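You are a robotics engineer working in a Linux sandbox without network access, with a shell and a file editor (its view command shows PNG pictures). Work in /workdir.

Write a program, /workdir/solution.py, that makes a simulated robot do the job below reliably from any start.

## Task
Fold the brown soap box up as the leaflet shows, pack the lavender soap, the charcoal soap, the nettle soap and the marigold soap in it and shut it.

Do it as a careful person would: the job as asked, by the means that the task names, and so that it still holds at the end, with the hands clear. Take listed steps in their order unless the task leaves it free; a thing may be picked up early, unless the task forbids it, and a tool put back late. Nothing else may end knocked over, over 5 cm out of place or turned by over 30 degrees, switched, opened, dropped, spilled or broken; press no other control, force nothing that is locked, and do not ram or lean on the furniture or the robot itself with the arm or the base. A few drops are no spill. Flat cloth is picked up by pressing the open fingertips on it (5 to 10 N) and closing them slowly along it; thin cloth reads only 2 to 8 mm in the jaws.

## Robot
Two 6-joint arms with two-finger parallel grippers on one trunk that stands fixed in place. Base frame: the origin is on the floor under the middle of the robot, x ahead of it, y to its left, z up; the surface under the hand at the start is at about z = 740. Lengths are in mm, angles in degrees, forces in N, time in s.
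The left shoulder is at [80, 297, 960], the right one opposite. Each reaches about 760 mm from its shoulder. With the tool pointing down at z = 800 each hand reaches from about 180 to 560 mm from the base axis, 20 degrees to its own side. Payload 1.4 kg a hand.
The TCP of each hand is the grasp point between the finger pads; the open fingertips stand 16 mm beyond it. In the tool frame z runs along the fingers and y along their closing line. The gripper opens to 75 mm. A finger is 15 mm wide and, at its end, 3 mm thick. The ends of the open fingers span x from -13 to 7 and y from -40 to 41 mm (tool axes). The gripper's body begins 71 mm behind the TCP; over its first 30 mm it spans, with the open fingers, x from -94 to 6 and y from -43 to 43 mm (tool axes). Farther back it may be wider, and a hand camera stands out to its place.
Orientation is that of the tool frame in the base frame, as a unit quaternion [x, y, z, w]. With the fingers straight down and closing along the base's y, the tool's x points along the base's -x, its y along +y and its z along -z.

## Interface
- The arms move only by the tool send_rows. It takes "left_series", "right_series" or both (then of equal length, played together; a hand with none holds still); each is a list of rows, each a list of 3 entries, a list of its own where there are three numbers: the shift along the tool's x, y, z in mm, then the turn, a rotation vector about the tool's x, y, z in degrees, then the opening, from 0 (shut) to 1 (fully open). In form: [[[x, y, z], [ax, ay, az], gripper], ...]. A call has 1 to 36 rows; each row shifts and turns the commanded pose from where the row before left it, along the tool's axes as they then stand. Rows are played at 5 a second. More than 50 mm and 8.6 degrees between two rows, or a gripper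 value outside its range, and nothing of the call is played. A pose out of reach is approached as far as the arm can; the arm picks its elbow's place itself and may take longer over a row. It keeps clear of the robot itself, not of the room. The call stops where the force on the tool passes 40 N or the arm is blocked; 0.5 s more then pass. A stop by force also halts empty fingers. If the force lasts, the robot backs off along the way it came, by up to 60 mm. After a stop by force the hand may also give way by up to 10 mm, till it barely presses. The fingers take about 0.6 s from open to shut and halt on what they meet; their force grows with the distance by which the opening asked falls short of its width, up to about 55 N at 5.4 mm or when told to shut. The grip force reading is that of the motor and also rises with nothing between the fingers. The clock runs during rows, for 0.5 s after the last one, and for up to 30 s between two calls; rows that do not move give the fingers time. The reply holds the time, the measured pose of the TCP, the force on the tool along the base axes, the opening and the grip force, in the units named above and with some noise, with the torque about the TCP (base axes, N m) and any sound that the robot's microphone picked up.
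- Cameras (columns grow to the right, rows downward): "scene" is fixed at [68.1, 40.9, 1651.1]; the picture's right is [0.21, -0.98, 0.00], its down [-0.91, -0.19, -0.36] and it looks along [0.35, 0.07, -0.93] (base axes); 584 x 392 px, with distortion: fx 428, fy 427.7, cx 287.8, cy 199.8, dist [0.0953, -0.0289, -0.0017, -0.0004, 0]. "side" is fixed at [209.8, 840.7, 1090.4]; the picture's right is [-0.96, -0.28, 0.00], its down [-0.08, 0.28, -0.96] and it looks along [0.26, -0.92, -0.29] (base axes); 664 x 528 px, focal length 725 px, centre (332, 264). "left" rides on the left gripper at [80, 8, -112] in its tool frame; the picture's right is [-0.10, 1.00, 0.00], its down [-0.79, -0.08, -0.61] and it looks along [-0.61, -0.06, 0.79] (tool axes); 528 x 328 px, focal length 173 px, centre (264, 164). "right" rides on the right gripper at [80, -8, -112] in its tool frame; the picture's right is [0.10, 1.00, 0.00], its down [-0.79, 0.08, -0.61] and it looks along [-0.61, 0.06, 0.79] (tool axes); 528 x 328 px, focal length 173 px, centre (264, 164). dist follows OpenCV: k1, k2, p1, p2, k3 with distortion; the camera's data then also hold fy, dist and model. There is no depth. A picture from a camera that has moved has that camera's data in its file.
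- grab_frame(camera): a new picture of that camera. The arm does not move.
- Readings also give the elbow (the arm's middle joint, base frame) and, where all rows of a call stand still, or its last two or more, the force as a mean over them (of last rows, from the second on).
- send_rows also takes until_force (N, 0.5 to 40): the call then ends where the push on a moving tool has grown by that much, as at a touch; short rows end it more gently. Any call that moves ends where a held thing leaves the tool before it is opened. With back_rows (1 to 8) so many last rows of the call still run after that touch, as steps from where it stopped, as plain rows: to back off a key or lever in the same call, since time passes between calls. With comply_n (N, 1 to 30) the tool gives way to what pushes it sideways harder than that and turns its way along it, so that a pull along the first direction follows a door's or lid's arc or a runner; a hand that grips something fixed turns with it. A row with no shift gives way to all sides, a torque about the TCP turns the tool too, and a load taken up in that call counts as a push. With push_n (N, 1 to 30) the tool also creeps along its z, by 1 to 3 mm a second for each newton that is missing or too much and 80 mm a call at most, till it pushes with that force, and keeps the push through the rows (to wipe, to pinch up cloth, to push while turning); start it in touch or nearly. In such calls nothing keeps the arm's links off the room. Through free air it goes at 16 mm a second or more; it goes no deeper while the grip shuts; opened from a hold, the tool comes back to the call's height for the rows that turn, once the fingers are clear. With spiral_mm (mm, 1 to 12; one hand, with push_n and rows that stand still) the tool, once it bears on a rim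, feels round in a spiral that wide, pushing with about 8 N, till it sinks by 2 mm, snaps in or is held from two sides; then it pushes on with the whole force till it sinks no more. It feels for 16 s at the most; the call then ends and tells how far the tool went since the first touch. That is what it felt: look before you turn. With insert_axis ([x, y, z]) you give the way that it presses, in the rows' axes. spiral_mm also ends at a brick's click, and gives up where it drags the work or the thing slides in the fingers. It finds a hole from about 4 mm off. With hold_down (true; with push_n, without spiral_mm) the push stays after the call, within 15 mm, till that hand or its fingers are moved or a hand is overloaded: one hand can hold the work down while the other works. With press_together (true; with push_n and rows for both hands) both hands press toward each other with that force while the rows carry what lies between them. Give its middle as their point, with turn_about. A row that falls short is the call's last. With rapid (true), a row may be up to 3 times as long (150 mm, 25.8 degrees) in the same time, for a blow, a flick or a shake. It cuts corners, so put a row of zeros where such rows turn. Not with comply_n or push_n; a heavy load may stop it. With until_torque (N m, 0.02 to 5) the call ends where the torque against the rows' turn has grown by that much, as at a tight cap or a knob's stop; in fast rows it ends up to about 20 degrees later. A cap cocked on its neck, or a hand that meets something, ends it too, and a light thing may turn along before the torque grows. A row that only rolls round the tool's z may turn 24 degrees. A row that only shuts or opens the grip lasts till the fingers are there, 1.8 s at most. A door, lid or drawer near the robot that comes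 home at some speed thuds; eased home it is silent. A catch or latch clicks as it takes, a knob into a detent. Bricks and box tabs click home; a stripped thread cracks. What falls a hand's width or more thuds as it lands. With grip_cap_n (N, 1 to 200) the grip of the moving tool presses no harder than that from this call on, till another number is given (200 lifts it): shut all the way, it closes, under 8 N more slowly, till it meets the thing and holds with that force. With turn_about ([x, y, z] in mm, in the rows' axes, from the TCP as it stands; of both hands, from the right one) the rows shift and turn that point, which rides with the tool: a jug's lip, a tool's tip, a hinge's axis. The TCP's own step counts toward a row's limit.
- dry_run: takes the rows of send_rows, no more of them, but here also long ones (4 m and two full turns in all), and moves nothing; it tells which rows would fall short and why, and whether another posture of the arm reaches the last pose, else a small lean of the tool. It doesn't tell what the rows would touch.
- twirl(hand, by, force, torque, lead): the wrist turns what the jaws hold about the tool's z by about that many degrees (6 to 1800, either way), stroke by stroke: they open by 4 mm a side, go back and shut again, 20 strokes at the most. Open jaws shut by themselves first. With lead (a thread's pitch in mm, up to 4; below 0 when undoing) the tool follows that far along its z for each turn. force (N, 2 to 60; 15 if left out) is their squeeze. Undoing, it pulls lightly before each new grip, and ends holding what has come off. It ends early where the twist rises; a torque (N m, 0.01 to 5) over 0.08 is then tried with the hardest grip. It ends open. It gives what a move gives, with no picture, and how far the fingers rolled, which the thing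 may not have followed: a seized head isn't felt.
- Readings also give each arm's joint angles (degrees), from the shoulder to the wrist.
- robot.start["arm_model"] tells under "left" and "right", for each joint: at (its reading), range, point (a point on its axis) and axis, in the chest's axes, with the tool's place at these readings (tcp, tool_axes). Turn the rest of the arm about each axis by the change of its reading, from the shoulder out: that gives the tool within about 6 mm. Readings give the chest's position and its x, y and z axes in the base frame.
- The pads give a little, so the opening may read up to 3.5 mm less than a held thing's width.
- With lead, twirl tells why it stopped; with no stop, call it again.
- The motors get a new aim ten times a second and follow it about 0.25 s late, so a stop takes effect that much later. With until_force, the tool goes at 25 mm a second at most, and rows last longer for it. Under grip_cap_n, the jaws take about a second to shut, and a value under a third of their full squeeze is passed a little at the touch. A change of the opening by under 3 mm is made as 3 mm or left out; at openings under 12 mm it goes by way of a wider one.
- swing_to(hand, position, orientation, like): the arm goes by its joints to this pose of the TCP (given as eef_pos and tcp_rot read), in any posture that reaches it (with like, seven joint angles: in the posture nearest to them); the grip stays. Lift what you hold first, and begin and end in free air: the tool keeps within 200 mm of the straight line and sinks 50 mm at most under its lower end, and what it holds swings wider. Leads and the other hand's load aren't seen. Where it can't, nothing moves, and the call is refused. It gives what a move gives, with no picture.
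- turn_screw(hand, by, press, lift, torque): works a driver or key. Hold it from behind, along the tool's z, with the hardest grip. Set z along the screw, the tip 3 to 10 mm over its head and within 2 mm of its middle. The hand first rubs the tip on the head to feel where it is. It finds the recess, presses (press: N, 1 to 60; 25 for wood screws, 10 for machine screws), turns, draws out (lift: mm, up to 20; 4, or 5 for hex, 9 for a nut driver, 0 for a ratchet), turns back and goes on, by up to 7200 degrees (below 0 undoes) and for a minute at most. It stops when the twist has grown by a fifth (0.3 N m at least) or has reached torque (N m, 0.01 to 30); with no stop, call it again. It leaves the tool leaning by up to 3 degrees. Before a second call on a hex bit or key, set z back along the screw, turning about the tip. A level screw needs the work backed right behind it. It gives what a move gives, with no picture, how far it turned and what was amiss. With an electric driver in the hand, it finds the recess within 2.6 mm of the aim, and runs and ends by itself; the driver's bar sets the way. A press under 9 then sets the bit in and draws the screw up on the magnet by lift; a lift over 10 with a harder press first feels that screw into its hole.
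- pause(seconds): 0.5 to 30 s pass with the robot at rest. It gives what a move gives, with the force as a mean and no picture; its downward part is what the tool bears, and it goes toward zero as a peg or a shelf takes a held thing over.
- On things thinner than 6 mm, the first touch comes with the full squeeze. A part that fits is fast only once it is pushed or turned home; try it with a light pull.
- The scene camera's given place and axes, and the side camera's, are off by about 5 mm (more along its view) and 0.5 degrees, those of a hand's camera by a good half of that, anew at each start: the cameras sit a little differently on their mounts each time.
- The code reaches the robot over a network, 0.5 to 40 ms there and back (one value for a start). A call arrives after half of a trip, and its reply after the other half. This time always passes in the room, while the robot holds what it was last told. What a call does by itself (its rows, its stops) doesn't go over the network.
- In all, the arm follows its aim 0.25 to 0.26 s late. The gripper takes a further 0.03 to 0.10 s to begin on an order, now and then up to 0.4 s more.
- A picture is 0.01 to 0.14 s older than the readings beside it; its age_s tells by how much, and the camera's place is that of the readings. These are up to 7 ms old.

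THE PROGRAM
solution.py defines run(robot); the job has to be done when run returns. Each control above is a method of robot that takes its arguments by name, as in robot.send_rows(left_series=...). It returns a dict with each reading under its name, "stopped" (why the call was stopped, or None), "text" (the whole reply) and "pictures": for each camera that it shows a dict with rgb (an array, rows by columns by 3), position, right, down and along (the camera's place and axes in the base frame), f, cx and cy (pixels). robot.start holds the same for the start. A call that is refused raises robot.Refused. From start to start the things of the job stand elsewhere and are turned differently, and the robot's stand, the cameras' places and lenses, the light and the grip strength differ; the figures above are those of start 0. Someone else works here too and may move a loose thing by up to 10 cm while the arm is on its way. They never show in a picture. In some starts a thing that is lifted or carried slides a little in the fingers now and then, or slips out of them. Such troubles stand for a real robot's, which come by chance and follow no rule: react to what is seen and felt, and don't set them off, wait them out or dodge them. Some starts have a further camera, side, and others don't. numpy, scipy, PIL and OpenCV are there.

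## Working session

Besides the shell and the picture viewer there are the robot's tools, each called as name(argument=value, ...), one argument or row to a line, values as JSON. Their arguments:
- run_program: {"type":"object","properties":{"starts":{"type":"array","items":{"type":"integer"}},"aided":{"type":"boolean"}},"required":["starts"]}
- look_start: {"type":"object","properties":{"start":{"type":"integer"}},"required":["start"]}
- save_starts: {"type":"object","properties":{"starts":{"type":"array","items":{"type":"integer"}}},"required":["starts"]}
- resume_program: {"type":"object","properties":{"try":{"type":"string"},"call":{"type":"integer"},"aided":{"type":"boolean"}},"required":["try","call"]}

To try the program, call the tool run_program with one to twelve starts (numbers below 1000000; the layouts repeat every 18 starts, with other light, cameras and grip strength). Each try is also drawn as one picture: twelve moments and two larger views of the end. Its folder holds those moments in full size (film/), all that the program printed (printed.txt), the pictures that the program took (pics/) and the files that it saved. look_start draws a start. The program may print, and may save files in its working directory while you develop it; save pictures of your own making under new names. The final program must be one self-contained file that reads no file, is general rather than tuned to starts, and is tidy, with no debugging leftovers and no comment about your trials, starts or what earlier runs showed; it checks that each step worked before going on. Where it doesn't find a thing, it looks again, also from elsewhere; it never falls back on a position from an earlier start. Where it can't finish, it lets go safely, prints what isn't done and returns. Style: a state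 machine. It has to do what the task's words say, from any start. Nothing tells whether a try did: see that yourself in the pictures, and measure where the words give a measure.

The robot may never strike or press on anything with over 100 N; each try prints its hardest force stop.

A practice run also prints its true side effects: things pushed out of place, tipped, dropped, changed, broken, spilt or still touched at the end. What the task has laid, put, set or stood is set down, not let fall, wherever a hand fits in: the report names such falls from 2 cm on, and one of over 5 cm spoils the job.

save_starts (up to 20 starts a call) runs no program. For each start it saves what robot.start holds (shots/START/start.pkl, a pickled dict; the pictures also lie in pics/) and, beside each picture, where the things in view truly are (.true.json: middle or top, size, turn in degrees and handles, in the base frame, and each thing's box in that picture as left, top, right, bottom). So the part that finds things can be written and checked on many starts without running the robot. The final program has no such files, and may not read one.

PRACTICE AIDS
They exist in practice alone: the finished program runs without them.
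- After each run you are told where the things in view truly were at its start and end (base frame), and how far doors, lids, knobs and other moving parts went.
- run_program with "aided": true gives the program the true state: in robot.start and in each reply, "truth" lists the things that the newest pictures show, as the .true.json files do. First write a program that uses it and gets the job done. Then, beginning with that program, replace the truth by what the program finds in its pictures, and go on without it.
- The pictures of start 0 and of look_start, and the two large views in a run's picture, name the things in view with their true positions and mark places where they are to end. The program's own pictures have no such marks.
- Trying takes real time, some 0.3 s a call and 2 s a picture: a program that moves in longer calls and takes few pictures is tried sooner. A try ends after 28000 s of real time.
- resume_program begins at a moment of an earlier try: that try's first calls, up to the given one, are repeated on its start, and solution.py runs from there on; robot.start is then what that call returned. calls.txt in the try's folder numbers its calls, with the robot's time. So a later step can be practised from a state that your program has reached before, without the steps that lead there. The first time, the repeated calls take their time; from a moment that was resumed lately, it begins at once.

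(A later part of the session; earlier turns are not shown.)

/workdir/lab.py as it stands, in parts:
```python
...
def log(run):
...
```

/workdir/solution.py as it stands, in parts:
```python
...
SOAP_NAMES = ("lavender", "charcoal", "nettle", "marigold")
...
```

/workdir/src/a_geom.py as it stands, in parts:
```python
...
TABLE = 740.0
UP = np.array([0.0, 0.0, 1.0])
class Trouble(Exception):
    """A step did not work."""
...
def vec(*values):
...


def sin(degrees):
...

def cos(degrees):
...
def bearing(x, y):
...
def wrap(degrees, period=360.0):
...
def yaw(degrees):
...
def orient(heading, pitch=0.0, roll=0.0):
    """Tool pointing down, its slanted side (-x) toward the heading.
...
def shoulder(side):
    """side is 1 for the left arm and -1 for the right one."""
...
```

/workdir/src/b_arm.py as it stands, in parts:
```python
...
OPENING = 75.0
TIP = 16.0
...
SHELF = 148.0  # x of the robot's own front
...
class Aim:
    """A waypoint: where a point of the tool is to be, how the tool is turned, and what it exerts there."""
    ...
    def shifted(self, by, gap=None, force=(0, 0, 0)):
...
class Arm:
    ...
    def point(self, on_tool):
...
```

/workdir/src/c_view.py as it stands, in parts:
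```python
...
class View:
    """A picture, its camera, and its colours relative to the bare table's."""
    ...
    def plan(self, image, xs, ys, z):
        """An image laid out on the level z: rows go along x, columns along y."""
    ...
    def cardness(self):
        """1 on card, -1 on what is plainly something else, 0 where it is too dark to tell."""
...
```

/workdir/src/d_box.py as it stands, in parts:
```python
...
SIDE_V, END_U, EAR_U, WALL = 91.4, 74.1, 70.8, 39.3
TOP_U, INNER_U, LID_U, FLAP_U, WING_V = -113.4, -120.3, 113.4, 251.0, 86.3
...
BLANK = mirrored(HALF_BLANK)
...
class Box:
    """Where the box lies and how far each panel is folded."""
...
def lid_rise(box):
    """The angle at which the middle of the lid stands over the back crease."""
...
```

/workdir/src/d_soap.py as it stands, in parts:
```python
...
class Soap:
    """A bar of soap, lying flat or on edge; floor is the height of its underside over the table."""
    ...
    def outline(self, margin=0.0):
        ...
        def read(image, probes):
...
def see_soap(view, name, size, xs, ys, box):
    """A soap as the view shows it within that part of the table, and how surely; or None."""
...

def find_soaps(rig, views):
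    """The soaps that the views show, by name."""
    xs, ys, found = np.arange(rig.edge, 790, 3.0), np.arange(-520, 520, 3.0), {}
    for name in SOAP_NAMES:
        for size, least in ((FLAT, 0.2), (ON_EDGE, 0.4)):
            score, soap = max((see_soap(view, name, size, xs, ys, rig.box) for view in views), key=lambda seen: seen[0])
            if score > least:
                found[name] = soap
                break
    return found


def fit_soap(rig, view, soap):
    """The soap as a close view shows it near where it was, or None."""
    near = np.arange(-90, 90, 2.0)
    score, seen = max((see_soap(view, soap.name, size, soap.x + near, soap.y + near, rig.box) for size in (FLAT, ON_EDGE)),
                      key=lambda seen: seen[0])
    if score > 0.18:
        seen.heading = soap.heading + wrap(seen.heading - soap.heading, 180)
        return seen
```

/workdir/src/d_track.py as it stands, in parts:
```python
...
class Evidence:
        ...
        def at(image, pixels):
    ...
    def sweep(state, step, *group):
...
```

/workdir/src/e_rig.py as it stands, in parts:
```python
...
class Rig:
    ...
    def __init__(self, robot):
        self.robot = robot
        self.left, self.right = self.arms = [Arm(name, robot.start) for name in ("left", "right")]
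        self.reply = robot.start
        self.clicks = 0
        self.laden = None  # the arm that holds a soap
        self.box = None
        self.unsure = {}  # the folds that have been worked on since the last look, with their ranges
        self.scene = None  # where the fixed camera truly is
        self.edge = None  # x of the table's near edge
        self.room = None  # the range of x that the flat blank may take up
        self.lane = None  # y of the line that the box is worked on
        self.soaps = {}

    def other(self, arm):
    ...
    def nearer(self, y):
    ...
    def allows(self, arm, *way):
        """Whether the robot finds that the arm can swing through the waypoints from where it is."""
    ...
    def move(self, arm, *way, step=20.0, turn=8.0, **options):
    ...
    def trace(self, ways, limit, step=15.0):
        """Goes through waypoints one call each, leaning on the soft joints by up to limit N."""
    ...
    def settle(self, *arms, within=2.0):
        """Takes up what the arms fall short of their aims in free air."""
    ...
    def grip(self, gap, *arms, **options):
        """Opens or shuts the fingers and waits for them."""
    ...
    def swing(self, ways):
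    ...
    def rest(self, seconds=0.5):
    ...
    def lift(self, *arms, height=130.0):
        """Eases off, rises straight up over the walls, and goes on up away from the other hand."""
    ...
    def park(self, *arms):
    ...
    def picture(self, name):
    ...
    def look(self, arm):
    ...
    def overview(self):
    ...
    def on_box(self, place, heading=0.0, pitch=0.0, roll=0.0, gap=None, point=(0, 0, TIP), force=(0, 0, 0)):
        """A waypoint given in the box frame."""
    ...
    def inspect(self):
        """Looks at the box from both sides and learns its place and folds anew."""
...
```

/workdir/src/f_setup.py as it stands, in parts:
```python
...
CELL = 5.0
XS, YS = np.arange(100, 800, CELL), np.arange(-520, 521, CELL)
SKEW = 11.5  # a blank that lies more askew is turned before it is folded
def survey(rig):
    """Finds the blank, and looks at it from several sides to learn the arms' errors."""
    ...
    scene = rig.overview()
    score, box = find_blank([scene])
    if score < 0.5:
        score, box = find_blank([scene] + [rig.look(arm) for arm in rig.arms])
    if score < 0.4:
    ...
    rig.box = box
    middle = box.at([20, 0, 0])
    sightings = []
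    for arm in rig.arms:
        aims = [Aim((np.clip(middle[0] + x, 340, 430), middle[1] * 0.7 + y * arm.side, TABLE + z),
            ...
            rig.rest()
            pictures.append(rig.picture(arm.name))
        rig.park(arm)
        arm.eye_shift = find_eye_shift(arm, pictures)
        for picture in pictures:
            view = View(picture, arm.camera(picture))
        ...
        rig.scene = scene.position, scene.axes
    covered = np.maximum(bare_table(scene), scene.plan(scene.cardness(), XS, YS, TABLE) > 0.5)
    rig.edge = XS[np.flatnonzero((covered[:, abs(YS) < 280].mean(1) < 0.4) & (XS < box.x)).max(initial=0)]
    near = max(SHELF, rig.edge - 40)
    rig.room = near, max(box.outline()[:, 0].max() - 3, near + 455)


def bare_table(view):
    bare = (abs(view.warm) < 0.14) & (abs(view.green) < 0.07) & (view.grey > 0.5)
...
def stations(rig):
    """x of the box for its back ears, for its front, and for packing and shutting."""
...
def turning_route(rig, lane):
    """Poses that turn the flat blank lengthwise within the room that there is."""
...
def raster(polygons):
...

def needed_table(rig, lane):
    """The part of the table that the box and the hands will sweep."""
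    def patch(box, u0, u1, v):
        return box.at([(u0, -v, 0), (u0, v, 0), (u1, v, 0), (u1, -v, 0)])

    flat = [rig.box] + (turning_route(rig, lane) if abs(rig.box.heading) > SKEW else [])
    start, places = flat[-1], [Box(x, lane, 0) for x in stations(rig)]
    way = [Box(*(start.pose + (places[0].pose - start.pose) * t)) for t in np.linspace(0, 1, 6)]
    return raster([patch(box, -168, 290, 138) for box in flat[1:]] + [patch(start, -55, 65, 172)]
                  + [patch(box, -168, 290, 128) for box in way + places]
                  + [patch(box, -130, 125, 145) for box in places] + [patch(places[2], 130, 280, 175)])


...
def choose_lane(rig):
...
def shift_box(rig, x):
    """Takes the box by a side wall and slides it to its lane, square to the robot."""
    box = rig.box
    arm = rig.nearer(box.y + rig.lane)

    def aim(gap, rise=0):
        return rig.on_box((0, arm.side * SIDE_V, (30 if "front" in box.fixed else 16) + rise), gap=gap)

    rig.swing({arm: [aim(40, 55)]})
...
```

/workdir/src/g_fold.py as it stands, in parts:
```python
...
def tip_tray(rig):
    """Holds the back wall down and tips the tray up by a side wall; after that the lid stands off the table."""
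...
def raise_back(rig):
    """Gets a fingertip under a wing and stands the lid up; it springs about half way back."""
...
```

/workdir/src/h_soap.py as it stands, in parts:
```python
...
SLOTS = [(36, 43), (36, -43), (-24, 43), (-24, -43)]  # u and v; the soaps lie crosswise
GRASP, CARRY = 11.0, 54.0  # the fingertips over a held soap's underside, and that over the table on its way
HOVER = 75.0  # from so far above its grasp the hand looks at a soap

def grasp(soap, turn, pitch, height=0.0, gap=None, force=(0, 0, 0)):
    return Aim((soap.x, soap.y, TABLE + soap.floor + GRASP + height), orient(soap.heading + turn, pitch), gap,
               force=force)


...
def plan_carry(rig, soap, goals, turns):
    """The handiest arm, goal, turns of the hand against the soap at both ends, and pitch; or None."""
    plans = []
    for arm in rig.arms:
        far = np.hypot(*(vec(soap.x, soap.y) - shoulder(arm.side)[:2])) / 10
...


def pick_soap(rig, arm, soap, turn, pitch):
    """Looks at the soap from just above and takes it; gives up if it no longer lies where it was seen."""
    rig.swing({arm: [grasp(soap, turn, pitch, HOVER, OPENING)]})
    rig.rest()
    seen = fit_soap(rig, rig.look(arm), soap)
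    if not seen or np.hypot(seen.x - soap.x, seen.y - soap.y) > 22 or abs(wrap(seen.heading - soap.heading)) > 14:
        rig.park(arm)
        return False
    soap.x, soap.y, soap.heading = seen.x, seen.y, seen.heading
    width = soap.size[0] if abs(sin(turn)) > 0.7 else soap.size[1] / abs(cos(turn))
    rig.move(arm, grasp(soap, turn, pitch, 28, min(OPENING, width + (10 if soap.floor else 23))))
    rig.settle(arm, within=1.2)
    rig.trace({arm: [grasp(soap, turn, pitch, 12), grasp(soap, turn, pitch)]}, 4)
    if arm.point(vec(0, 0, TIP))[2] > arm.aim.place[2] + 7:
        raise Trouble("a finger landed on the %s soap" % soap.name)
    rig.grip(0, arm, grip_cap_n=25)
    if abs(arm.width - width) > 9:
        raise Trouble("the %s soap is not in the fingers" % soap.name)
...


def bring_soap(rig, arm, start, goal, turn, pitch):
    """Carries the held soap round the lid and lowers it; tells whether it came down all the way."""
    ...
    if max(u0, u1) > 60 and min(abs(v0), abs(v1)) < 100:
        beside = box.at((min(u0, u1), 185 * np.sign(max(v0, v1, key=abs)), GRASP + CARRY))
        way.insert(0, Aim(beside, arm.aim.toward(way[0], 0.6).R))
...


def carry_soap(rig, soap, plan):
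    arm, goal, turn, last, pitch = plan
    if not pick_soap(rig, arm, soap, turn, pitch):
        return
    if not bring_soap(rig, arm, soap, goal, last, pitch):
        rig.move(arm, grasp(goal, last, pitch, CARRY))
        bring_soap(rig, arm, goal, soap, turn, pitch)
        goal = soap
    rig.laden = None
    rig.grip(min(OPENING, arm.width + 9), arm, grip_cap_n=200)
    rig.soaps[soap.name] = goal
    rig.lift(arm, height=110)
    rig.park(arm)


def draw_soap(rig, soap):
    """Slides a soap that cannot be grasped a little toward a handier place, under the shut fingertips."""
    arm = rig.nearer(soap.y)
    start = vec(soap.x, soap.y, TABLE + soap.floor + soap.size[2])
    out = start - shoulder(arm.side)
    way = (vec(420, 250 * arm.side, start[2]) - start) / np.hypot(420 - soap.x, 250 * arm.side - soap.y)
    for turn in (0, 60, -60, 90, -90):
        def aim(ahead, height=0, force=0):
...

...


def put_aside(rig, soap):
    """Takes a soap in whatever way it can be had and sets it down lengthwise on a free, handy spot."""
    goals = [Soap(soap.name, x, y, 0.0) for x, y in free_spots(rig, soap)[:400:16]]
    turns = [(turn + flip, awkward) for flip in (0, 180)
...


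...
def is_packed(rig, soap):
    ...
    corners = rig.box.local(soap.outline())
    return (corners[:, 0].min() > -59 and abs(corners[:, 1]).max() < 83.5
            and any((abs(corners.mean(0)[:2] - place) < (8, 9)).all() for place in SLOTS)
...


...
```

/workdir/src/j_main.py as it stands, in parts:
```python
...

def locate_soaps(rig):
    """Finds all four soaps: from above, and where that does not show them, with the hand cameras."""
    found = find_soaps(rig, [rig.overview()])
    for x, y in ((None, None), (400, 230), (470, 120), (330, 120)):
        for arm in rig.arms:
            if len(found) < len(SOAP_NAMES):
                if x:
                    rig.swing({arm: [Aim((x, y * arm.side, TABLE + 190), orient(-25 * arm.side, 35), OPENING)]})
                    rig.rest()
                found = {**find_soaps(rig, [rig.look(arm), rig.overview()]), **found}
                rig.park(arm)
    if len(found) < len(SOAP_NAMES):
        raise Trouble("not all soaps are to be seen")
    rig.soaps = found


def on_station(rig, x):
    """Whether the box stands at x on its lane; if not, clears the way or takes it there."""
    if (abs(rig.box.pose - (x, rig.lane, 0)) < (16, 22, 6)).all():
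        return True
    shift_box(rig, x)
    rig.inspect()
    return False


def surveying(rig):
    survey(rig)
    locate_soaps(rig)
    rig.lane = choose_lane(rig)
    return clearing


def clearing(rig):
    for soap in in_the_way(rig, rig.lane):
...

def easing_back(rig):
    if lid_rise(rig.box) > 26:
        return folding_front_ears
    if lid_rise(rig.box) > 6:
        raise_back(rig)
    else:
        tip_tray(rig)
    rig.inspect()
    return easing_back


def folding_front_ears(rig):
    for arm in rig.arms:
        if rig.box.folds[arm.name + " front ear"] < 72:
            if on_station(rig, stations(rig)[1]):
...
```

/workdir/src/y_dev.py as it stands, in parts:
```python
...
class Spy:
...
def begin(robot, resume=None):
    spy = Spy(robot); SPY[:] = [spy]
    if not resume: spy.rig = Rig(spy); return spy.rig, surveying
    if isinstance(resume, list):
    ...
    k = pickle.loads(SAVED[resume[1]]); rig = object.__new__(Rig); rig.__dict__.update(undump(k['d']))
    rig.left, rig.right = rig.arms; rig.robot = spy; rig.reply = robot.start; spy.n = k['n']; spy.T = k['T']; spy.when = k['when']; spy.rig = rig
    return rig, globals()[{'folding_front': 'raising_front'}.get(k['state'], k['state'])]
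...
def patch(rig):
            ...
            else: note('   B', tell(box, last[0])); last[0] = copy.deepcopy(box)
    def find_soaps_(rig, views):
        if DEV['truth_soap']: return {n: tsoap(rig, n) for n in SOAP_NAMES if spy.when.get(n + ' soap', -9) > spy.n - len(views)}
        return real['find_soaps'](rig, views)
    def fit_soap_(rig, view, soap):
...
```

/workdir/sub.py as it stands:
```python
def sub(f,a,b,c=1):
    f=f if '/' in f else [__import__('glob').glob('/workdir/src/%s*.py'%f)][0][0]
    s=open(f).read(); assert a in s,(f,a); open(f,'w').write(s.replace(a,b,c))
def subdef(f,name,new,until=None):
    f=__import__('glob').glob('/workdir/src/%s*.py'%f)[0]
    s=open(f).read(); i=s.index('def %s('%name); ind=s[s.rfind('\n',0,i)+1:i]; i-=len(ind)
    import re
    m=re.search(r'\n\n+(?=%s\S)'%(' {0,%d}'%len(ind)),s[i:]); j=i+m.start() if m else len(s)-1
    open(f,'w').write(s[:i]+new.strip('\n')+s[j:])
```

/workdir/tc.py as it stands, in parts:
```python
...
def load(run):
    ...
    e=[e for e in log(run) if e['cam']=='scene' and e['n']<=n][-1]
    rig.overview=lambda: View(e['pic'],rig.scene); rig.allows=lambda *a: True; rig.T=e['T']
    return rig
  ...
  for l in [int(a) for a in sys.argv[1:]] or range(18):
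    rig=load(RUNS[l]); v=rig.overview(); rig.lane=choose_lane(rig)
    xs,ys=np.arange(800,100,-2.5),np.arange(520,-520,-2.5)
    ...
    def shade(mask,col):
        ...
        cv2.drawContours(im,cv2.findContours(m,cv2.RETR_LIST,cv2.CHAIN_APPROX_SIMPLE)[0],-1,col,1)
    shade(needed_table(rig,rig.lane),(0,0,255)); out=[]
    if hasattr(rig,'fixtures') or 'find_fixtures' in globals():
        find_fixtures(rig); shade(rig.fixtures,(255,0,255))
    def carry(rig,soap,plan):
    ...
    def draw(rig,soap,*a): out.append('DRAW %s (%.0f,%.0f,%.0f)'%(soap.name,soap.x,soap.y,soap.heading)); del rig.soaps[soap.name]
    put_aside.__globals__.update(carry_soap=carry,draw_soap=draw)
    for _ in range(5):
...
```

```bash
cd /workdir; cat src/i_shut.py; sed -n 1,110p src/d_box.py
```

```text
# ---------------------------------------------------------------- shutting the lid

def from_side(side, slant):
    """The tool's rotation, on the flat blank, that pinches a panel of the lid from beside it."""
    return rot([0, 90, 0]) @ orient(-90 * side, slant)


def scoop(rig, arm, rise, radius, v, behind=-2, slant=60):
    """The open fingers astride the lid's side edge, the lid standing at rise degrees."""
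    R = yaw(rig.box.heading) @ rot([0, np.interp(rise, (60, 88), (14, 0)), 0]) @ orient(-90 * arm.side, slant)
    return Aim(rig.box.at((END_U + radius * cos(rise) - behind, arm.side * v, radius * sin(rise))), R, OPENING)


def fold_flap(rig):
    """One hand holds the front wall; the other stands the lid up and turns the tuck flap over."""
    arm = rig.nearer(rig.box.y)
    s, holder, R = arm.side, rig.other(arm), from_side(arm.side, 60)
    rig.unsure = {"back": (10, 95), "lid": (-10, 70), "flap": (-10, 110)}

    def on_wall(z, gap=None, force=0):
        return rig.on_box((3.4 - END_U, -60 * s, z), 90 * s, 20, 0, gap, force=(0, 0, -force))

    def aim(back, lid, flap, gap=None, out=0):
        return rig.on_panel("flap", {"back": back, "lid": lid, "flap": flap},
                            vec(FLAP_U + 11, 42 * s, CARD / 2) - out * R[:, 2], R, gap)

    rig.swing({holder: [on_wall(80, 30)]})
    rig.move(holder, on_wall(24))
    rig.settle(holder)
    rig.pinch(holder)
    rig.move(holder, on_wall(24, 0, 10))
    rise = lid_rise(rig.box) + 4
    rig.swing({arm: [scoop(rig, arm, rise, 110, 170).shifted(50 * UP, OPENING)]})
    rig.move(arm, *[scoop(rig, arm, *way) for way in ((rise, 110, 160), (rise, 110, 101), (65, 115, 98, 15),
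                                                     (88, 135, 90, 32), (88, 185, 70, 32), (88, 188, 42, 32))])
    rig.settle(arm)
    rig.move(arm, aim(80, 8, 0, 8).trimmed(arm.aim.trim), step=8)
    rig.pinch(arm)
    for way in ((65, 10, 35), (50, 10, 75), (38, 8, 110), (32, 8, 124)):
        rig.move(arm, aim(*way))
    rig.move(arm, aim(36, 7, 90), aim(40, 6, 62))
    rig.grip(24, arm)
    rig.move(arm, aim(40, 6, 62, 24, 110))
    rig.move(holder, on_wall(24))
    rig.grip(30, holder)
    rig.box.folds.update({"back": 40, "lid": 4, "flap": 60})
    rig.lift(arm, holder)


def fold_wing(rig, arm):
    """One hand bears on a soap; the other pinches a wing, creases the lid by it if need be, and turns it in."""
    s, holder, name, R = arm.side, rig.other(arm), arm.name + " wing", from_side(arm.side, 68)
    rise, lid = lid_rise(rig.box) + 4, rig.box.folds["lid"] + 2
    rig.unsure = {"back": (10, 95), "lid": (-10, 70), "flap": (20, 100), name: (-10, 110)}

    def on_soap(z, force=0):
        return rig.on_box((-24, -48 * s, z), 30 * s, 26, 31 * s, 0, force=(0, 0, -force))

    def aim(back, lid, wing=0, gap=None, out=0, force=0):
        return rig.on_panel(name, {"back": back, "lid": lid, name: wing}, vec(182, 93 * s, CARD / 2) - out * R[:, 2], R,
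                            gap, force * vec(sin(back), 0, -cos(back)))

    rig.swing({holder: [on_soap(90)], arm: [scoop(rig, arm, rise, 108, 170).shifted(40 * UP, OPENING)]})
    rig.move(holder, on_soap(29), on_soap(27, 20), step=15)
    rig.move(arm, *[scoop(rig, arm, *way) for way in ((rise, 108, 160), (rise, 108, 101), (70, 108, 96, 30, 68))])
    rig.settle(arm)
    rig.move(arm, aim(74 - lid, lid, 0, 8).trimmed(arm.aim.trim), step=8)
    rig.settle(arm)
    rig.pinch(arm)
    if lid < 22:
        for back, lid, force in ((70, 22, 3), (58, 38, 4), (50, 50, 4), (46, 57, 3), (47, 30, 0)):
            rig.move(arm, aim(back, lid, force=force))
    for angles in ((20, 40, 60), (80, 100, 115, 128), (100, 80, 62)):
        rig.move(arm, *[aim(74 - lid, lid, wing) for wing in angles])
    rig.move(arm, aim(42, lid, 62))
    rig.grip(20, arm)
    rig.move(arm, aim(42, lid, 62, 20, 60))
    rig.box.folds.update({"back": 42, "lid": lid, name: 60})
    rig.lift(holder)
    rig.park()


def lower_lid(rig):
    """Two fingertips squeeze the wings in and carry the lid down by them, to between the side walls."""
    folds = dict(rig.box.folds)
    back, lid = folds["back"], folds["lid"]
    rig.unsure = {"back": (20, 95), "lid": (0, 95), "flap": (0, 100), "left wing": (20, 110), "right wing": (20, 110)}

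    def aim(arm, back, lid, wing=None, squeeze=0, off=0, lead=0):
        s, name = arm.side, arm.name + " wing"
        place = rig.on_panel(name, {"back": back, "lid": lid, name: wing or folds[name]}, vec(203, 108 * s, -3 - off),
                             np.eye(3)).place
        force = -lead * sin(back + lid), -s * squeeze, lead * cos(back + lid)
        return rig.on_box(rig.box.local(place), 0, 20, -28 * s, 0, force=force)

    rig.swing({arm: [aim(arm, back, lid, off=15).shifted(vec(0, 30 * arm.side, 20), 0)] for arm in rig.arms})
    rig.together(lambda arm: [aim(arm, back, lid, off=6)], 15)
    rig.settle(*rig.arms)
    ways = [(back + 2, lid + 1, 75, 2), (back + 4, lid + 2, 92, 4.5), (55, 30, 105, 6), (68, 40, 105, 6.5, 0, 0.5),
            (81, 50, 105, 6.5, 0, 0.7), (90, 58, 105, 6.5, 0, 1), (90, 67, 102, 6, 0, 1)]
    rig.trace({arm: [aim(arm, *way) for way in ways] for arm in rig.arms}, 3)
    rig.together(lambda arm: [aim(arm, 90, 67, 96), aim(arm, 90, 67, 90, off=12), aim(arm, 90, 67, 90, off=25)], 12)
    rig.box.folds.update({"back": 87, "lid": 71, "left wing": 87, "right wing": 87})
    rig.lift(*rig.arms)


def lid_slope(box):
    return 180 - box.folds["back"] - box.folds["lid"]


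def flap_edge(box):
    """u and z of the tuck flap's free edge."""
    turn, shift = box.frames()["flap"]
    return box.local(turn @ vec(BLANK[:, 0].max(), 0, CARD / 2) + shift)[::2]


def at_flap(rig, arm, u, z, push=0, down=0, lean=None):
    """The shut fingertips at the front of the box, leaning so as to reach in under the lid."""
    lean = np.interp(u, (-96, -72), (12, 25)) if lean is None else lean
    return rig.on_box((u, 22 * arm.side, z), -90 * arm.side, 24, lean * arm.side, 0, force=(push, 0, -down))


def lift_lid(rig):
    """Raises a lid that has come down with its flap outside, by a fingertip under the flap's edge."""
    arm = rig.nearer(rig.box.y)
    edge, height = flap_edge(rig.box)
    rig.unsure = {"back": (70, 95), "lid": (50, 100), "flap": (-20, 110)}
    rig.swing({arm: [at_flap(rig, arm, edge - 13, height + 55)]})
    rig.move(arm, at_flap(rig, arm, edge - 13, height - 14), step=15)
    rig.settle(arm)
    rig.move(arm, at_flap(rig, arm, -82, height - 14, 1.5, lean=32), at_flap(rig, arm, -80, 48, 1.5, -2, 32),
             at_flap(rig, arm, -78, 66, 1, -1.5, 32), step=8)
    rig.move(arm, at_flap(rig, arm, -100, 70), step=15)
    rig.box.folds["lid"] = 68
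    rig.lift(arm)


def tuck_flap(rig):
    """One fingertip takes the flap's edge in past the front wall and down, while the other presses the lid after it."""
    arm = rig.nearer(rig.box.y)
    s, holder, slope, (edge, height) = arm.side, rig.other(arm), lid_slope(rig.box), flap_edge(rig.box)
    rig.unsure = {"back": (70, 95), "lid": (50, 100), "flap": (-20, 110)}

    def on_lid(slope, force=0, up=0):
        return rig.on_box((END_U + 1 - 50 * cos(slope), -22 * s, 43.5 + 50 * sin(slope) + up), 0, 6, 28 * s, 0,
                          force=(-0.4 * min(force, 9), 0, -force))

    def slope_now():
        u, _, z = rig.fingertip(holder)
        return bearing(END_U + 1 - u, z - 43.5)

    def aim(*where):
        return at_flap(rig, arm, *where)

    rig.swing({holder: [on_lid(slope, up=50)]})
    rig.move(holder, on_lid(slope, up=9))
    rig.swing({arm: [aim(edge - 13, height + 45)]})
    rig.move(arm, aim(edge - 13, height - 8), step=15)
    rig.settle(arm, holder, within=1.5)
    rig.trace({arm: [aim(edge + 2, height - 8, 1)]}, 2)
    z = max(height - 10, 52)
    rig.trace({arm: [aim(-76, z, 1.5)]}, 2)
    rig.move(holder, on_lid(slope, 6.5), step=8)
    rig.trace({arm: [aim(-66, max(z - 6, 52), 2.5), aim(-56, max(z - 10, 52), 3), aim(-53, max(z - 14, 52), 3)]}, 3)
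    for slope, force, z in ((15, 8, 46), (12, 9, 39), (9, 10, 35)):
        rig.play({holder: holder.rows([on_lid(slope, force)]), arm: arm.rows([aim(-54, z, 3.5, 1.5)], 8)})
    for force in range(12, 25, 2):
        if slope_now() < 8 or rig.fingertip(arm)[2] > 44:
            break
        rig.move(holder, on_lid(7, force))
    tucked = slope_now() < 11
    rig.move(holder, on_lid(slope_now(), 9 * tucked))
    rig.move(arm, aim(-59, 38), aim(-68, 53), aim(-88, 72), step=15)
    if tucked:
        rig.move(holder, on_lid(0, 8), step=8)
        rig.box.folds.update({"back": 89, "lid": 90, "flap": 90})
    rig.lift(arm, holder)


def press_lid(rig):
    """Presses the lid's front down level with the walls."""
    arm = rig.nearer(rig.box.y)
    rig.unsure = {"lid": (60, 100)}

    def aim(z, force=0):
        return rig.on_box((-45, 0, z), -45 * arm.side, 10, 0, 0, force=(0, 0, -force))

    rig.swing({arm: [aim(110)]})
    rig.move(arm, aim(70))
    rig.settle(arm)
    for force in (0, 2, 4, 6, 9):
        rig.move(arm, aim(44, force), step=8)
        if rig.fingertip(arm)[2] < 45:
            break
    rig.lift(arm)

# ---------------------------------------------------------------- the box
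# Box frame: the origin is on the table under the middle of the base, u points to the lid, v to its left.

CARD = 2.6
SIDE_V, END_U, EAR_U, WALL = 91.4, 74.1, 70.8, 39.3
TOP_U, INNER_U, LID_U, FLAP_U, WING_V = -113.4, -120.3, 113.4, 251.0, 86.3

# The left half of the flat blank's outline, from the inner wall to the tuck flap.
HALF_BLANK = [(-157.5, 0), (-157.5, 32), (-160.5, 33), (-160.5, 67), (-157.5, 68), (-157.5, 85.9), (-121.4, 88.7),
              (-121.4, 118.7), (-101.5, 128.7), (-71, 128.7), (-71, 130.7), (71, 130.7), (71, 128.7),
              (97.5, 128.7), (117.3, 118.7), (117.3, 86.3), (119.2, 86.3), (126.2, 100.3), (139.3, 110.4),
              (154.4, 118), (233.5, 118), (245.3, 87.1), (251, 86.3), (251, 82.6), (282.8, 70.4), (282.8, 0)]


def mirrored(half):
    return np.array(half + [(u, -v) for u, v in half[::-1] if v], float)


BLANK = mirrored(HALF_BLANK)


def rim(polygon, spacing=3.0):
    """Points along a clockwise outline, with its direction and outward normal there."""
    points, along = [], []
    for a, b in zip(polygon, np.roll(polygon, -1, 0)):
        length = np.linalg.norm(b - a)
        for t in np.arange(3, length - 2.99, spacing):
            points.append(a + (b - a) * t / length)
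            along.append((b - a) / length)
    points, along = (np.pad(x, ((0, 0), (0, 1))) for x in (points, along))
    return points, along, np.cross(UP, along)


def panels():
    """Name: parent, flat outline, a point of the crease, and the axis that the panel folds about."""
    table = {
        "base": (None, [(-END_U, 0), (-END_U, 90), (END_U, 90), (END_U, 0)], 0, 0),
        "front": ("base", [(TOP_U, 0), (TOP_U, 88.7), (-END_U, 88.7), (-END_U, 0)], -END_U, 1),
        "top": ("front", [(INNER_U, 0), (INNER_U, 88.7), (TOP_U, 88.7), (TOP_U, 0)], TOP_U, 1),
        "inner": ("top", HALF_BLANK[:6] + [(INNER_U, 88.7), (INNER_U, 0)], INNER_U, 1),
        "back": ("base", [(END_U, 0), (END_U, 88.7), (LID_U, 88.7), (LID_U, 0)], END_U, -1),
        "lid": ("back", [(LID_U, 0), (LID_U, WING_V), (FLAP_U, WING_V), (FLAP_U, 0)], LID_U, -1),
        "flap": ("lid", [(FLAP_U, 0)] + HALF_BLANK[-3:], FLAP_U, -1)}
    table = {name: (parent, mirrored(half), vec(u, 0, CARD / 2), vec(0, sign, 0))
             for name, (parent, half, u, sign) in table.items()}
    for side, hand in ((1, "left"), (-1, "right")):
        for name, parent, outline, u, v, axis in (
                ("side", "base", [(-71, SIDE_V), (-71, 130.7), (71, 130.7), (71, SIDE_V)], 0, SIDE_V, (side, 0, 0)),
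                ("front ear", hand + " side", [(-121.4, 94)] + HALF_BLANK[7:10] + [(-71, 94)], -EAR_U, 0, (0, 1, 0)),
                ("back ear", hand + " side", [(71, 94)] + HALF_BLANK[12:15] + [(117.3, 94)], EAR_U, 0, (0, -1, 0)),
                ("wing", "lid", HALF_BLANK[16:22], 0, WING_V, (side, 0, 0))):
            outline = np.array(outline[::side], float) * [1, side]
            table[hand + " " + name] = parent, outline, vec(u, v * side, CARD / 2), vec(*axis)
    return table


PANELS = panels()


class Box:
    """Where the box lies and how far each panel is folded."""

    def __init__(self, x, y, heading):
        self.x, self.y, self.heading = x, y, heading
        self.folds = dict.fromkeys(PANELS, 0.0)
        self.fixed = {"base"}  # the panels that cannot turn any more

    @property
    def pose(self):
        return vec(self.x, self.y, self.heading)

    def outline(self):
        """The corners of the flat blank in the base frame."""
        return self.at(np.pad(BLANK, ((0, 0), (0, 1))))

    def at(self, points):
        return np.asarray(points, float) @ yaw(self.heading).T + [self.x, self.y, TABLE]

    def local(self, points):
        return (np.asarray(points, float) - [self.x, self.y, TABLE]) @ yaw(self.heading)

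    def frames(self, folds=None):
        """For each panel the turn and shift that take its flat points to the base frame."""
        folds = {**self.folds, **(folds or {})}
        frames = {None: (yaw(self.heading), vec(self.x, self.y, TABLE))}
        for name, (parent, _, point, axis) in PANELS.items():
            (R, t), turn = frames[parent], rot(axis * folds[name])
            frames[name] = R @ turn, R @ (point - turn @ point) + t
        return frames


def lid_rise(box):
    """The angle at which the middle of the lid stands over the back crease."""
    turn, shift = box.frames()["lid"]
    u, _, z = box.local(turn @ vec(182, 0, CARD / 2) + shift)
    return bearing(u - END_U, z - CARD / 2)


def find_blank(views):
    """The flat blank's rough place, by laying its shape over the table seen from above."""
    cell = 4.0
    xs, ys = np.arange(-150, 1100, cell), np.arange(-750, 750, cell)
    card = np.clip(sum(view.plan(view.cardness(), xs, ys, TABLE + CARD) for view in views), -1, 1)
    best = None
    for heading in np.arange(-180, 180, 2.0):
        corners = (BLANK @ yaw(heading)[:2, :2].T / cell + 80)[:, ::-1]
        shape = cv2.fillPoly(np.zeros((161, 161), np.uint8), [np.int32(corners * 16)], 1, shift=4)
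        border = cv2.dilate(shape, np.ones((9, 9), np.uint8)) - shape
        pattern = shape / shape.sum() - 0.6 * border / border.sum()
```

```bash
cd /workdir; cat runs/087_start49/printed.txt | tail; sed -n 48,80p runs/087_start49/out.txt; sed -n 550,560p runs/087_start49/calls.txt; grep -n " 55[0-9] " runs/087_start49/verb.txt
```

```text
 > carry_soap 488 charcoal 
      left (455,249,0) ->(340,72) (0, 180, 0)
   T 365,30,-0   
 > carry_soap 516 marigold 
      right (491,-216,-64) ->(400,-14) (0, 0, 0)
   T 365,30,-0   
 > carry_soap 544 nettle 
      right (631,-194,-72) ->(450,-195) (90, 90, 36)
   ! 555 ['stopped in row 8 (right hand): the held thing left the tool; ']
  l 555 -74,300,175  tip -74,298,174 rot -1,0,0 F 1,-1,1 w75.0 
  r 555 86,-224,65  tip 120,-225,63 rot 0,0,-15 F 3,0,-1 w28.2 
## TROUBLE 558 packing stopped in row 8 (right hand): the held thing left the tool;
   T 365,30,-0   
 > carry_soap 588 nettle 
      right (546,-184,-40) ->(340,-14) (0, 0, 18)
   T 365,30,-0   
 > carry_soap 616 nettle 
      right (545,-184,-40) ->(340,-14) (0, 0, 18)
   T 365,30,-0   
 > carry_soap 644 nettle 
      right (546,-184,-41) ->(340,-14) (0, 0, 18)
   T 365,30,-0   
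 > carry_soap 672 nettle 
      right (544,-184,-41) ->(340,-13) (0, 0, 18)
   T 365,30,-0   
 > carry_soap 700 nettle 
      right (546,-184,-40) ->(340,-13) (0, 0, 18)
   T 365,30,-0   
 > carry_soap 728 nettle 
      right (545,-184,-40) ->(340,-14) (0, 0, 18)
   T 365,30,-0   
GAVE UP packing
550 878.4 s send_rows
551 879.3 s send_rows
552 880.2 s send_rows
553 881.6 s send_rows
554 882.8 s send_rows
555 886.0 s send_rows
556 886.0 s grab_frame
557 886.0 s grab_frame
558 886.1 s grab_frame
559 887.3 s send_rows
560 888.2 s send_rows
387:  r 550 255,-229,39  tip 255,-230,38 rot 0,0,0 F 8,0,-1 w75.0 
388:  r 551 255,-229,23  tip 257,-228,26 rot 0,0,0 F 0,0,1 w75.0 
389:  r 552 255,-229,11  tip 254,-229,11 rot 0,0,0 F 1,0,2 w75.0 
390:  r 554 255,-229,65  tip 249,-230,57 rot 0,1,0 F -1,0,-3 w67.7 
391:   ! 555 ['stopped in row 8 (right hand): the held thing left the tool; ']
392:  l 555 -74,300,175  tip -74,298,174 rot -1,0,0 F 1,-1,1 w75.0 
393:  r 555 86,-224,65  tip 120,-225,63 rot 0,0,-15 F 3,0,-1 w28.2 
394:## TROUBLE 558 packing stopped in row 8 (right hand): the held thing left the tool;
```

```bash
cd /workdir; cat runs/087_start43/out.txt | cut -c1-170; grep -h "^survey" runs/087_*/out.txt runs/081_*/out.txt | cut -c1-120
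```

```text
survey 482,57,-84  edge 145.0 room [148. 621.] stations [338. 395. 362.]
off [ 2.1  3.2 -0.1]
 > carry_soap 44 lavender 
      left (310,247,22) ->(350,285) (0, 0, 0)
 > carry_soap 63 marigold 
      right (369,-280,-81) ->(355,-300) (0, 0, 0)
   T 482,57,-84   
 > turn_blank 89
   T 425,51,-64   
 > turn_blank 107
   T 361,39,-43   
 > turn_blank 126
   ! 136 ["left hand out of reach, : row 1 (row 1: the arm would meet the robot's body; short by 8.0 mm and 0.0 degrees)"]
  l 136 -139,12,3 -1,-4,-7 tip -131,27,6 rot 1,-1,0 F 1,8,17 w0.0 
  r 136 209,-38,3 1,4,-7 tip 209,-52,4 rot -1,0,0 F -1,-8,10 w0.0 
## TROUBLE 139 turning a pose is out of reach
   T 342,21,-23   
 > turn_blank 154
   T 336,9,-5   
 > raise_side 172 left
   T 336,10,-5 LS=87 LFE=-38 LBE=-38  
 > raise_side 210 right
   T 336,10,-5 RS=86 RFE=-38 RBE=-38  
 > fold_ear 247 left 1
   T 335,11,-4 LBE=94  
 > fold_ear 269 right 1
   T 335,9,-5 RBE=95  
 > tip_tray 293
   T 336,9,-5 B=5 tilt 2 
 > tip_tray 315
   T 337,9,-5  tilt 6 ERR F+18 LFE+19 RFE+23
 > tip_tray 337
   T 338,9,-5  tilt 7 ERR F+20 LFE+21 RFE+27
 > tip_tray 357
   T 338,9,-5  tilt 8 ERR F+24 LFE+27 RFE+29
 > tip_tray 377
   T 338,8,-5  tilt 8 ERR F+24 LFE+29 RFE+29
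GAVE UP easing_back
survey 309,-65,4  edge 155.0 room [148. 603.] stations [320. 395. 362.]
survey 313,-19,-12  edge 170.0 room [148. 603.] stations [320. 395. 362.]
survey 402,58,-38  edge 210.0 room [170. 665.] stations [360 395 362]
survey 315,-108,19  edge 155.0 room [148. 603.] stations [320. 395. 362.]
survey 435,-67,11  edge 265.0 room [225. 723.] stations [360. 443. 362.]
survey 482,57,-84  edge 145.0 room [148. 621.] stations [338. 395. 362.]
survey 431,-36,-0  edge 210.0 room [170. 711.] stations [360 395 362]
survey 379,-75,13  edge 160.0 room [148. 667.] stations [360 395 362]
survey 422,37,-10  edge 265.0 room [225. 710.] stations [360. 443. 362.]
survey 311,-46,11  edge 155.0 room [148. 603.] stations [320. 395. 362.]
survey 370,83,-9  edge 215.0 room [175. 657.] stations [360 395 350]
survey 316,-105,19  edge 155.0 room [148. 604.] stations [321. 395. 350.]
survey 434,-65,11  edge 260.0 room [220. 722.] stations [360. 438. 350.]
survey 381,-79,6  edge 215.0 room [175. 667.] stations [360 395 350]
survey 480,57,-84  edge 135.0 room [148. 618.] stations [335. 395. 350.]
survey 431,-35,-0  edge 215.0 room [175. 711.] stations [360 395 350]
survey 377,-75,13  edge 160.0 room [148. 665.] stations [360 395 350]
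survey 420,39,-10  edge 260.0 room [220. 708.] stations [360. 438. 350.]
survey 414,-52,-2  edge 210.0 room [170. 696.] stations [360 395 350]
survey 310,-45,11  edge 155.0 room [148. 603.] stations [320. 395. 350.]
```

```bash
cd /workdir; export OMP_NUM_THREADS=1 OPENBLAS_NUM_THREADS=1
python3 - <<'EOF'
from sub import *
subdef('d_s','find_soaps','''
def find_soaps(rig, views, size):
    """The soaps that the views show lying that way, by name."""
    xs, ys, found = np.arange(rig.edge, 790, 3.0), np.arange(-520, 520, 3.0), {}
    for name in SOAP_NAMES:
        score, soap = max((see_soap(view, name, size, xs, ys, rig.box) for view in views), key=lambda seen: seen[0])
        if score > 0.2:
            found[name] = soap
    return found
''')
subdef('d_s','fit_soap','''
def fit_soap(rig, view, soap):
    """The soap as a close view shows it near where it was, or None."""
    xs, ys = np.arange(-90, 90, 2.0) + [[soap.x], [soap.y]]
    score, seen = max((see_soap(view, soap.name, size, xs, ys, rig.box) for size in (FLAT, ON_EDGE)),
                      key=lambda seen: seen[0])
    if score > 0.18:
        seen.heading = soap.heading + wrap(seen.heading - soap.heading, 180)
        return seen
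''')
subdef('j_','locate_soaps','''
def locate_soaps(rig):
    """Finds all four soaps: from above, and where that does not show them, with the hand cameras."""
    views = [rig.overview()]
    found = find_soaps(rig, views, FLAT)
    for x, y in ((None, None), (400, 230), (470, 120), (330, 120)):
        for arm in rig.arms:
            if len(found) < len(SOAP_NAMES):
                if x:
                    rig.swing({arm: [Aim((x, y * arm.side, TABLE + 190), orient(-25 * arm.side, 35), OPENING)]})
                    rig.rest()
                views += [rig.look(arm), rig.overview()]
                found = {**find_soaps(rig, views[-2:], FLAT), **found}
                rig.park(arm)
    if len(found) < len(SOAP_NAMES):
        found = {**find_soaps(rig, views, ON_EDGE), **found}
    if len(found) < len(SOAP_NAMES):
        raise Trouble("not all soaps are to be seen")
    rig.soaps = found
''')
subdef('j_','on_station','''
def on_station(rig, x):
    """Whether the box stands at x on its lane; if not, takes it there."""
    box = rig.box
    overreaching = lid_rise(box) < 6 and box.outline()[:, 0].max() > rig.room[1] + 10
    if (abs(box.pose - (x, rig.lane, 0)) < (16, 22, 6)).all() and not overreaching:
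        return True
    shift_box(rig, x)
    rig.inspect()
    return False
''')
subdef('j_','surveying','''
def surveying(rig):
    survey(rig)
    locate_soaps(rig)
    rig.table |= raster([soap.outline(20) for soap in rig.soaps.values()])
    rig.lane = choose_lane(rig)
    return clearing
''')
subdef('j_','easing_back','''
def easing_back(rig):
    if lid_rise(rig.box) > 26:
        return folding_front_ears
    if lid_rise(rig.box) > 6:
        raise_back(rig)
        rig.inspect()
    elif on_station(rig, stations(rig)[0]):
        tip_tray(rig)
        rig.inspect()
        if lid_rise(rig.box) < 6:
            rig.room = rig.room[0], max(rig.box.outline()[:, 0].max() - 15, rig.room[0] + 443)
    return easing_back
''')
sub('f_','''    sightings = []
''','''    sightings, scenes = [], []
''')
sub('f_','''            pictures.append(rig.picture(arm.name))
        rig.park(arm)
''','''            pictures.append(rig.picture(arm.name))
        scenes.append(rig.picture("scene"))
        rig.park(arm)
''')
sub('f_','''    covered = np.maximum(bare_table(scene), scene.plan(scene.cardness(), XS, YS, TABLE) > 0.5)
    rig.edge = XS[np.flatnonzero((covered[:, abs(YS) < 280].mean(1) < 0.4) & (XS < box.x)).max(initial=0)]
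    near = max(SHELF, rig.edge - 40)
    rig.room = near, max(box.outline()[:, 0].max() - 3, near + 455)


def bare_table(view):''','''    map_table(rig, scene, [View(picture, rig.scene) for picture in scenes])


def map_table(rig, scene, others):
    """Notes the table's near edge, where it is free of fixtures, and how far the flat blank may be slid."""
    box = rig.box
    covered = bare_table(scene) | (scene.plan(scene.cardness(), XS, YS, TABLE) > 0.5)
    rig.edge = XS[np.flatnonzero((covered[:, abs(YS) < 280].mean(1) < 0.4) & (XS < box.x)).max(initial=0)]
    bare = np.any([bare_table(view) for view in [scene] + others], 0)
    rig.table = (cv2.medianBlur(np.uint8(bare), 3) > 0) | raster([box.patch(-172, 295, 142)])
    near = max(SHELF, rig.edge - 40)
    rig.room = near, max(box.outline()[BLANK[:, 0] > FLAP_U, 0].max() - 3, near + 455)


def bare_table(view):''')
sub('d_b','''    def local(self, points):''','''    def patch(self, u0, u1, v):
        """The corners of a rectangle of table along the box's middle line."""
        return self.at([(u0, -v, 0), (u0, v, 0), (u1, v, 0), (u1, -v, 0)])

    def local(self, points):''')
subdef('f_','needed_table','''
def needed_table(rig, lane):
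    """The part of the table that the box and the hands will sweep."""
    flat = [rig.box] + (turning_route(rig, lane) if abs(rig.box.heading) > SKEW else [])
    start, places = flat[-1], [Box(x, lane, 0) for x in stations(rig)]
    way = [Box(*(start.pose + (places[0].pose - start.pose) * t)) for t in np.linspace(0, 1, 6)]
    return raster([box.patch(-168, 290, 138) for box in flat[1:]] + [start.patch(-55, 65, 172)]
                  + [box.patch(-168, 290, 128) for box in way + places]
                  + [box.patch(-130, 125, 145) for box in places] + [places[2].patch(130, 280, 175)])
''')
subdef('f_','free_spots','''
def vacant(rig, soap):
    """The part of the table that is clear, but for this soap."""
    taken = [other.outline() for other in rig.soaps.values() if other.name != soap.name]
    return rig.table & ~raster(taken + [rig.box.patch(-END_U, END_U, SIDE_V)])


def free_spots(rig, soap):
    """Places beside the lane to set a soap down lengthwise, the handiest first; across it while the blank is flat."""
    def roomy(taken, length, width):
        return cv2.dilate(np.uint8(taken), np.ones((int(length / CELL) | 1, int(width / CELL) | 1), np.uint8)) == 0

    free = roomy(~vacant(rig, soap), 100, 100) & roomy(needed_table(rig, rig.lane), 86, 64)
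    spots = [(XS[i], YS[j]) for i, j in np.argwhere(free) if 270 < XS[i] < min(560, rig.room[1] - 30) and abs(YS[j]) < 350]
    spots.sort(key=lambda p: np.hypot(p[0] - soap.x, p[1] - soap.y) + max(0, abs(p[0] - 400) - 50) * 1.5)
    own, across = ([p for p in spots if (p[1] - rig.lane) * (soap.y - rig.lane) * sign > 0][:320:16] for sign in (1, -1))
    return own + across * ("front" not in rig.box.fixed)
''')
sub('f_','''        return rig.on_box((0, arm.side * SIDE_V, (30 if "front" in box.fixed else 16) + rise), gap=gap)
''','''        return rig.on_box((0, arm.side * SIDE_V, height + rise), 0, pitch, gap=gap)
''')
sub('f_','''    arm = rig.nearer(box.y + rig.lane)
''','''    arm = rig.nearer(box.y + rig.lane)
    height, pitch = (30, 15) if "front" in box.fixed else (16, 0)
''')
sub('e_','''        self.edge = None''','''        self.table = None  # a map of where nothing but the blank and the soaps lies
        self.edge = None''')

sub('h_','''GRASP, CARRY = 11.0, 54.0  # the fingertips over a held soap's underside, and that over the table on its way
''','''GRASP, CARRY = 13.0, 54.0  # the fingertips under a held soap's top, and its underside over the table on its way
''')
sub('h_','''    return Aim((soap.x, soap.y, TABLE + soap.floor + GRASP + height), orient(soap.heading + turn, pitch), gap,
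               force=force)
''','''    return Aim(soap.at((0, 0, soap.size[2] - GRASP + height)), orient(soap.heading + turn, pitch), gap, force=force)


def cramped(free, soap, turn):
    """Whether an open finger would come down on something beside a soap that lies on the table."""
    fingers = Soap(soap.name, soap.x, soap.y, soap.heading + turn, size=(16, 80, 0))
    return not soap.floor and (raster([fingers.outline()]) & ~free).sum() > 2
''')
sub('h_','''    plans = []
''','''    plans, free = [], vacant(rig, soap)
    turns = [(turn, awkward) for turn, awkward in turns if not cramped(free, soap, turn)]
''')
subdef('h_','pick_soap','''
def pick_soap(rig, arm, soap, turn, pitch):
    """Takes the soap from just above it."""
    lengthwise = abs(sin(turn)) > 0.7
    width = soap.size[0] if lengthwise else soap.size[1]
    span = width if lengthwise else width / abs(cos(turn))
    rig.move(arm, grasp(soap, turn, pitch, 28, min(OPENING, span + (10 if soap.floor else 23))))
    rig.settle(arm, within=1.2)
    rig.trace({arm: [grasp(soap, turn, pitch, 12), grasp(soap, turn, pitch)]}, 4)
    if arm.point(vec(0, 0, TIP))[2] > arm.aim.place[2] + 7:
        raise Trouble("a finger landed on the %s soap" % soap.name)
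    rig.grip(0, arm, grip_cap_n=25)
    if not width - 5 < arm.width < span + 3.5:
        raise Trouble("the %s soap is not in the fingers" % soap.name)
    rig.laden = arm
    rig.move(arm, grasp(soap, turn, pitch, CARRY, 0))
''')
sub('h_','185 * np.sign(max(v0, v1, key=abs)), GRASP + CARRY))','185 * np.sign(max(v0, v1, key=abs)), way[0].place[2] - TABLE))')
subdef('h_','carry_soap','''
def carry_soap(rig, soap, plan):
    """Looks at the soap from just above and, if it still lies as it was seen, moves it as planned."""
    arm, goal, turn, last, pitch = plan
    rig.swing({arm: [grasp(soap, turn, pitch, HOVER, OPENING)]})
    rig.rest()
    seen = fit_soap(rig, rig.look(arm), soap)
    if seen and seen.size == ON_EDGE and (goal.floor or not seen.floor):
        rig.park(arm)
        return put_aside(rig, seen) if seen.floor else shove_soap(rig, seen)
    if not seen or np.hypot(seen.x - soap.x, seen.y - soap.y) > 22 or abs(seen.heading - soap.heading) > 14:
        return rig.park(arm)
    goal.size = seen.size
    pick_soap(rig, arm, seen, turn, pitch)
    if not bring_soap(rig, arm, seen, goal, last, pitch):
        rig.move(arm, grasp(goal, last, pitch, CARRY))
        bring_soap(rig, arm, goal, seen, turn, pitch)
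    rig.laden = None
    rig.grip(min(OPENING, arm.width + 9), arm, grip_cap_n=200)
    rig.lift(arm, height=110)
    rig.park(arm)
''')
subdef('h_','draw_soap','''
def shove_soap(rig, soap):
    """With the shut fingertips, tips a soap on edge over, or draws a flat one a little toward a handier place."""
    arm, free = rig.nearer(soap.y), vacant(rig, soap)
    facing = bearing(*(vec(soap.x, soap.y) - shoulder(arm.side)[:2]))
    if soap.size == ON_EDGE:
        angles, stroke = (90, -90), ((-30, 38, 0), (16, 38, 0))
    else:
        angles, stroke = range(0, 360, 15), ((10, 24, 0), (10, 24, 6), (80, 24, 6))

    def cost(way):
        ends = [soap.outline(6) + ahead * way for ahead in (35, 70)]
        return 3 * (raster(ends) & ~free).sum() + np.hypot(*(ends[1].mean(0)[:2] - (400, 220 * arm.side)))

    way = min((yaw(soap.heading + angle)[:, 0] for angle in angles), key=cost)
    for turn in (0, 60, -60, 90, -90):
        aims = [Aim(soap.at((0, 0, z)) + ahead * way, orient(facing + turn), 0, force=force * (0.6 * way - UP))
                for ahead, z, force in stroke]
        above = aims[0].shifted(50 * UP, 0)
        if rig.allows(arm, above, *aims):
            rig.swing({arm: [above]})
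            rig.settle(arm)
            rig.move(arm, *aims, step=10)
            rig.lift(arm)
            return rig.park(arm)
    raise Trouble("the %s soap cannot be reached" % soap.name)
''')
sub('h_','''free_spots(rig, soap)[:400:16]]''','free_spots(rig, soap)]')
sub('h_','''        draw_soap(rig, soap)''','        shove_soap(rig, soap)')
sub('h_','''    return (corners[:, 0].min() > -59 and''','''    return (soap.size == FLAT and corners[:, 0].min() > -59 and''')
sub('y_','draw_soap','shove_soap')
sub('y_','''    def find_soaps_(rig, views):''','''    def find_soaps_(rig, views, size):''')
sub('y_',"real['find_soaps'](rig, views)","real['find_soaps'](rig, views, size)")
sub('y_',"    rig.left, rig.right = rig.arms; rig.robot","    if not hasattr(rig, 'table'): rig.table = np.ones((len(XS), len(YS)), bool)\n    rig.left, rig.right = rig.arms; rig.robot")
s=open('tc.py').read()
s=s.replace("rig.lane=choose_lane(rig)","map_table(rig,v,[View(e['pic'],rig.scene) for e in rig.L]); rig.table|=raster([s.outline(20) for s in rig.soaps.values()]); rig.lane=choose_lane(rig)")
s=s.replace("rig.T=e['T']","rig.T=e['T']; rig.L=[e for e in log(run) if e['cam']=='scene' and e['n']<=n+120][-3:] if 0 else []")
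s=s.replace("""    if hasattr(rig,'fixtures') or 'find_fixtures' in globals():
        find_fixtures(rig); shade(rig.fixtures,(255,0,255))""","    shade(rig.table,(255,0,255))")
s=s.replace('draw_soap=draw','shove_soap=draw')
open('tc.py','w').write(s)
EOF
python3 tc.py
```

```text
0 lane 60.0 ['lav l (343,278,17)->(285,305,0)(0, 0, 0)'] | []
1 lane 0.0 ['lav l (449,282,67)->(450,285,0)(0, 0, 0)', 'net r (463,-134,-81)->(450,-210,0)(0, 0, 0)'] | ['cha l (552,321,26)->(338,43,90)(0, 180, 12)']
2 lane 0.0 ['lav r (288,74,-10)->(470,-230,0)(0, 0, 0)', 'DRAW charcoal (509,98,-34)'] | ['mar r (501,-340,64)->(398,43,90)(0, 0, 6)']
3 lane 0.0 ['lav l (303,156,-29)->(510,210,0)(0, 0, 6)', 'cha l (424,136,-69)->(520,290,0)(0, 0, 6)'] | ['lav l (510,210,0)->(398,43,90)(0, 180, 6)', 'net r (539,-258,-42)->(398,-43,90)(0, 0, 6)', 'cha l (520,290,0)->(338,43,90)(0, 180, 6)']
4 lane 0.0 ['net r (300,-234,-16)->(430,-230,0)(0, 0, 0)'] | ['cha l (523,232,-58)->(338,43,90)(0, 180, 6)']
5 lane -10.0 [] | ['mar r (563,-293,52)->(398,-53,90)(0, 0, 18)', 'DRAW charcoal (675,161,88)']
6 lane 0.0 ['cha l (580,156,34)->(445,180,0)(0, 0, 30)'] | []
7 lane 0.0 ['lav l (310,247,22)->(350,290,0)(0, 0, 0)', 'mar r (369,-280,-81)->(365,-310,0)(0, 0, 0)'] | ['net r (212,-298,32)->(350,-300,0)(-15, -15, 0)']
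8 lane -20.0 ['net r (463,-239,68)->(450,-245,0)(0, 0, 0)', 'mar r (356,-230,-67)->(355,-245,0)(0, 0, 0)'] | []
9 lane 10.0 ['net r (361,-171,-34)->(360,-170,0)(0, 0, 0)'] | ['lav l (612,245,-58)->(338,53,90)(0, 180, 41)']
10 lane 0.0 [] | []
11 lane 0.0 ['lav r (262,111,-34)->(470,-215,0)(0, 0, 0)', 'cha l (363,151,-4)->(275,180,0)(0, 0, 0)'] | ['net r (227,-268,84)->(350,-270,0)(270, 270, 0)']
12 lane 20.0 ['lav l (345,276,51)->(350,295,0)(0, 0, 0)'] | []
13 lane 30.0 ['cha l (476,240,45)->(455,245,0)(0, 0, 0)'] | ['net r (631,-194,-72)->(450,-195,0)(90, 90, 36)']
14 lane -10.0 [] | ['mar r (552,-249,-21)->(338,-53,90)(0, 0, 12)']
15 lane 0.0 [] | []
16 lane 0.0 ['cha l (438,132,20)->(435,180,0)(0, 0, 0)'] | []
17 lane -20.0 ['cha l (593,182,-22)->(460,190,0)(0, 0, 24)'] | ['net r (524,-224,-0)->(398,-63,90)(0, 0, 6)']
```

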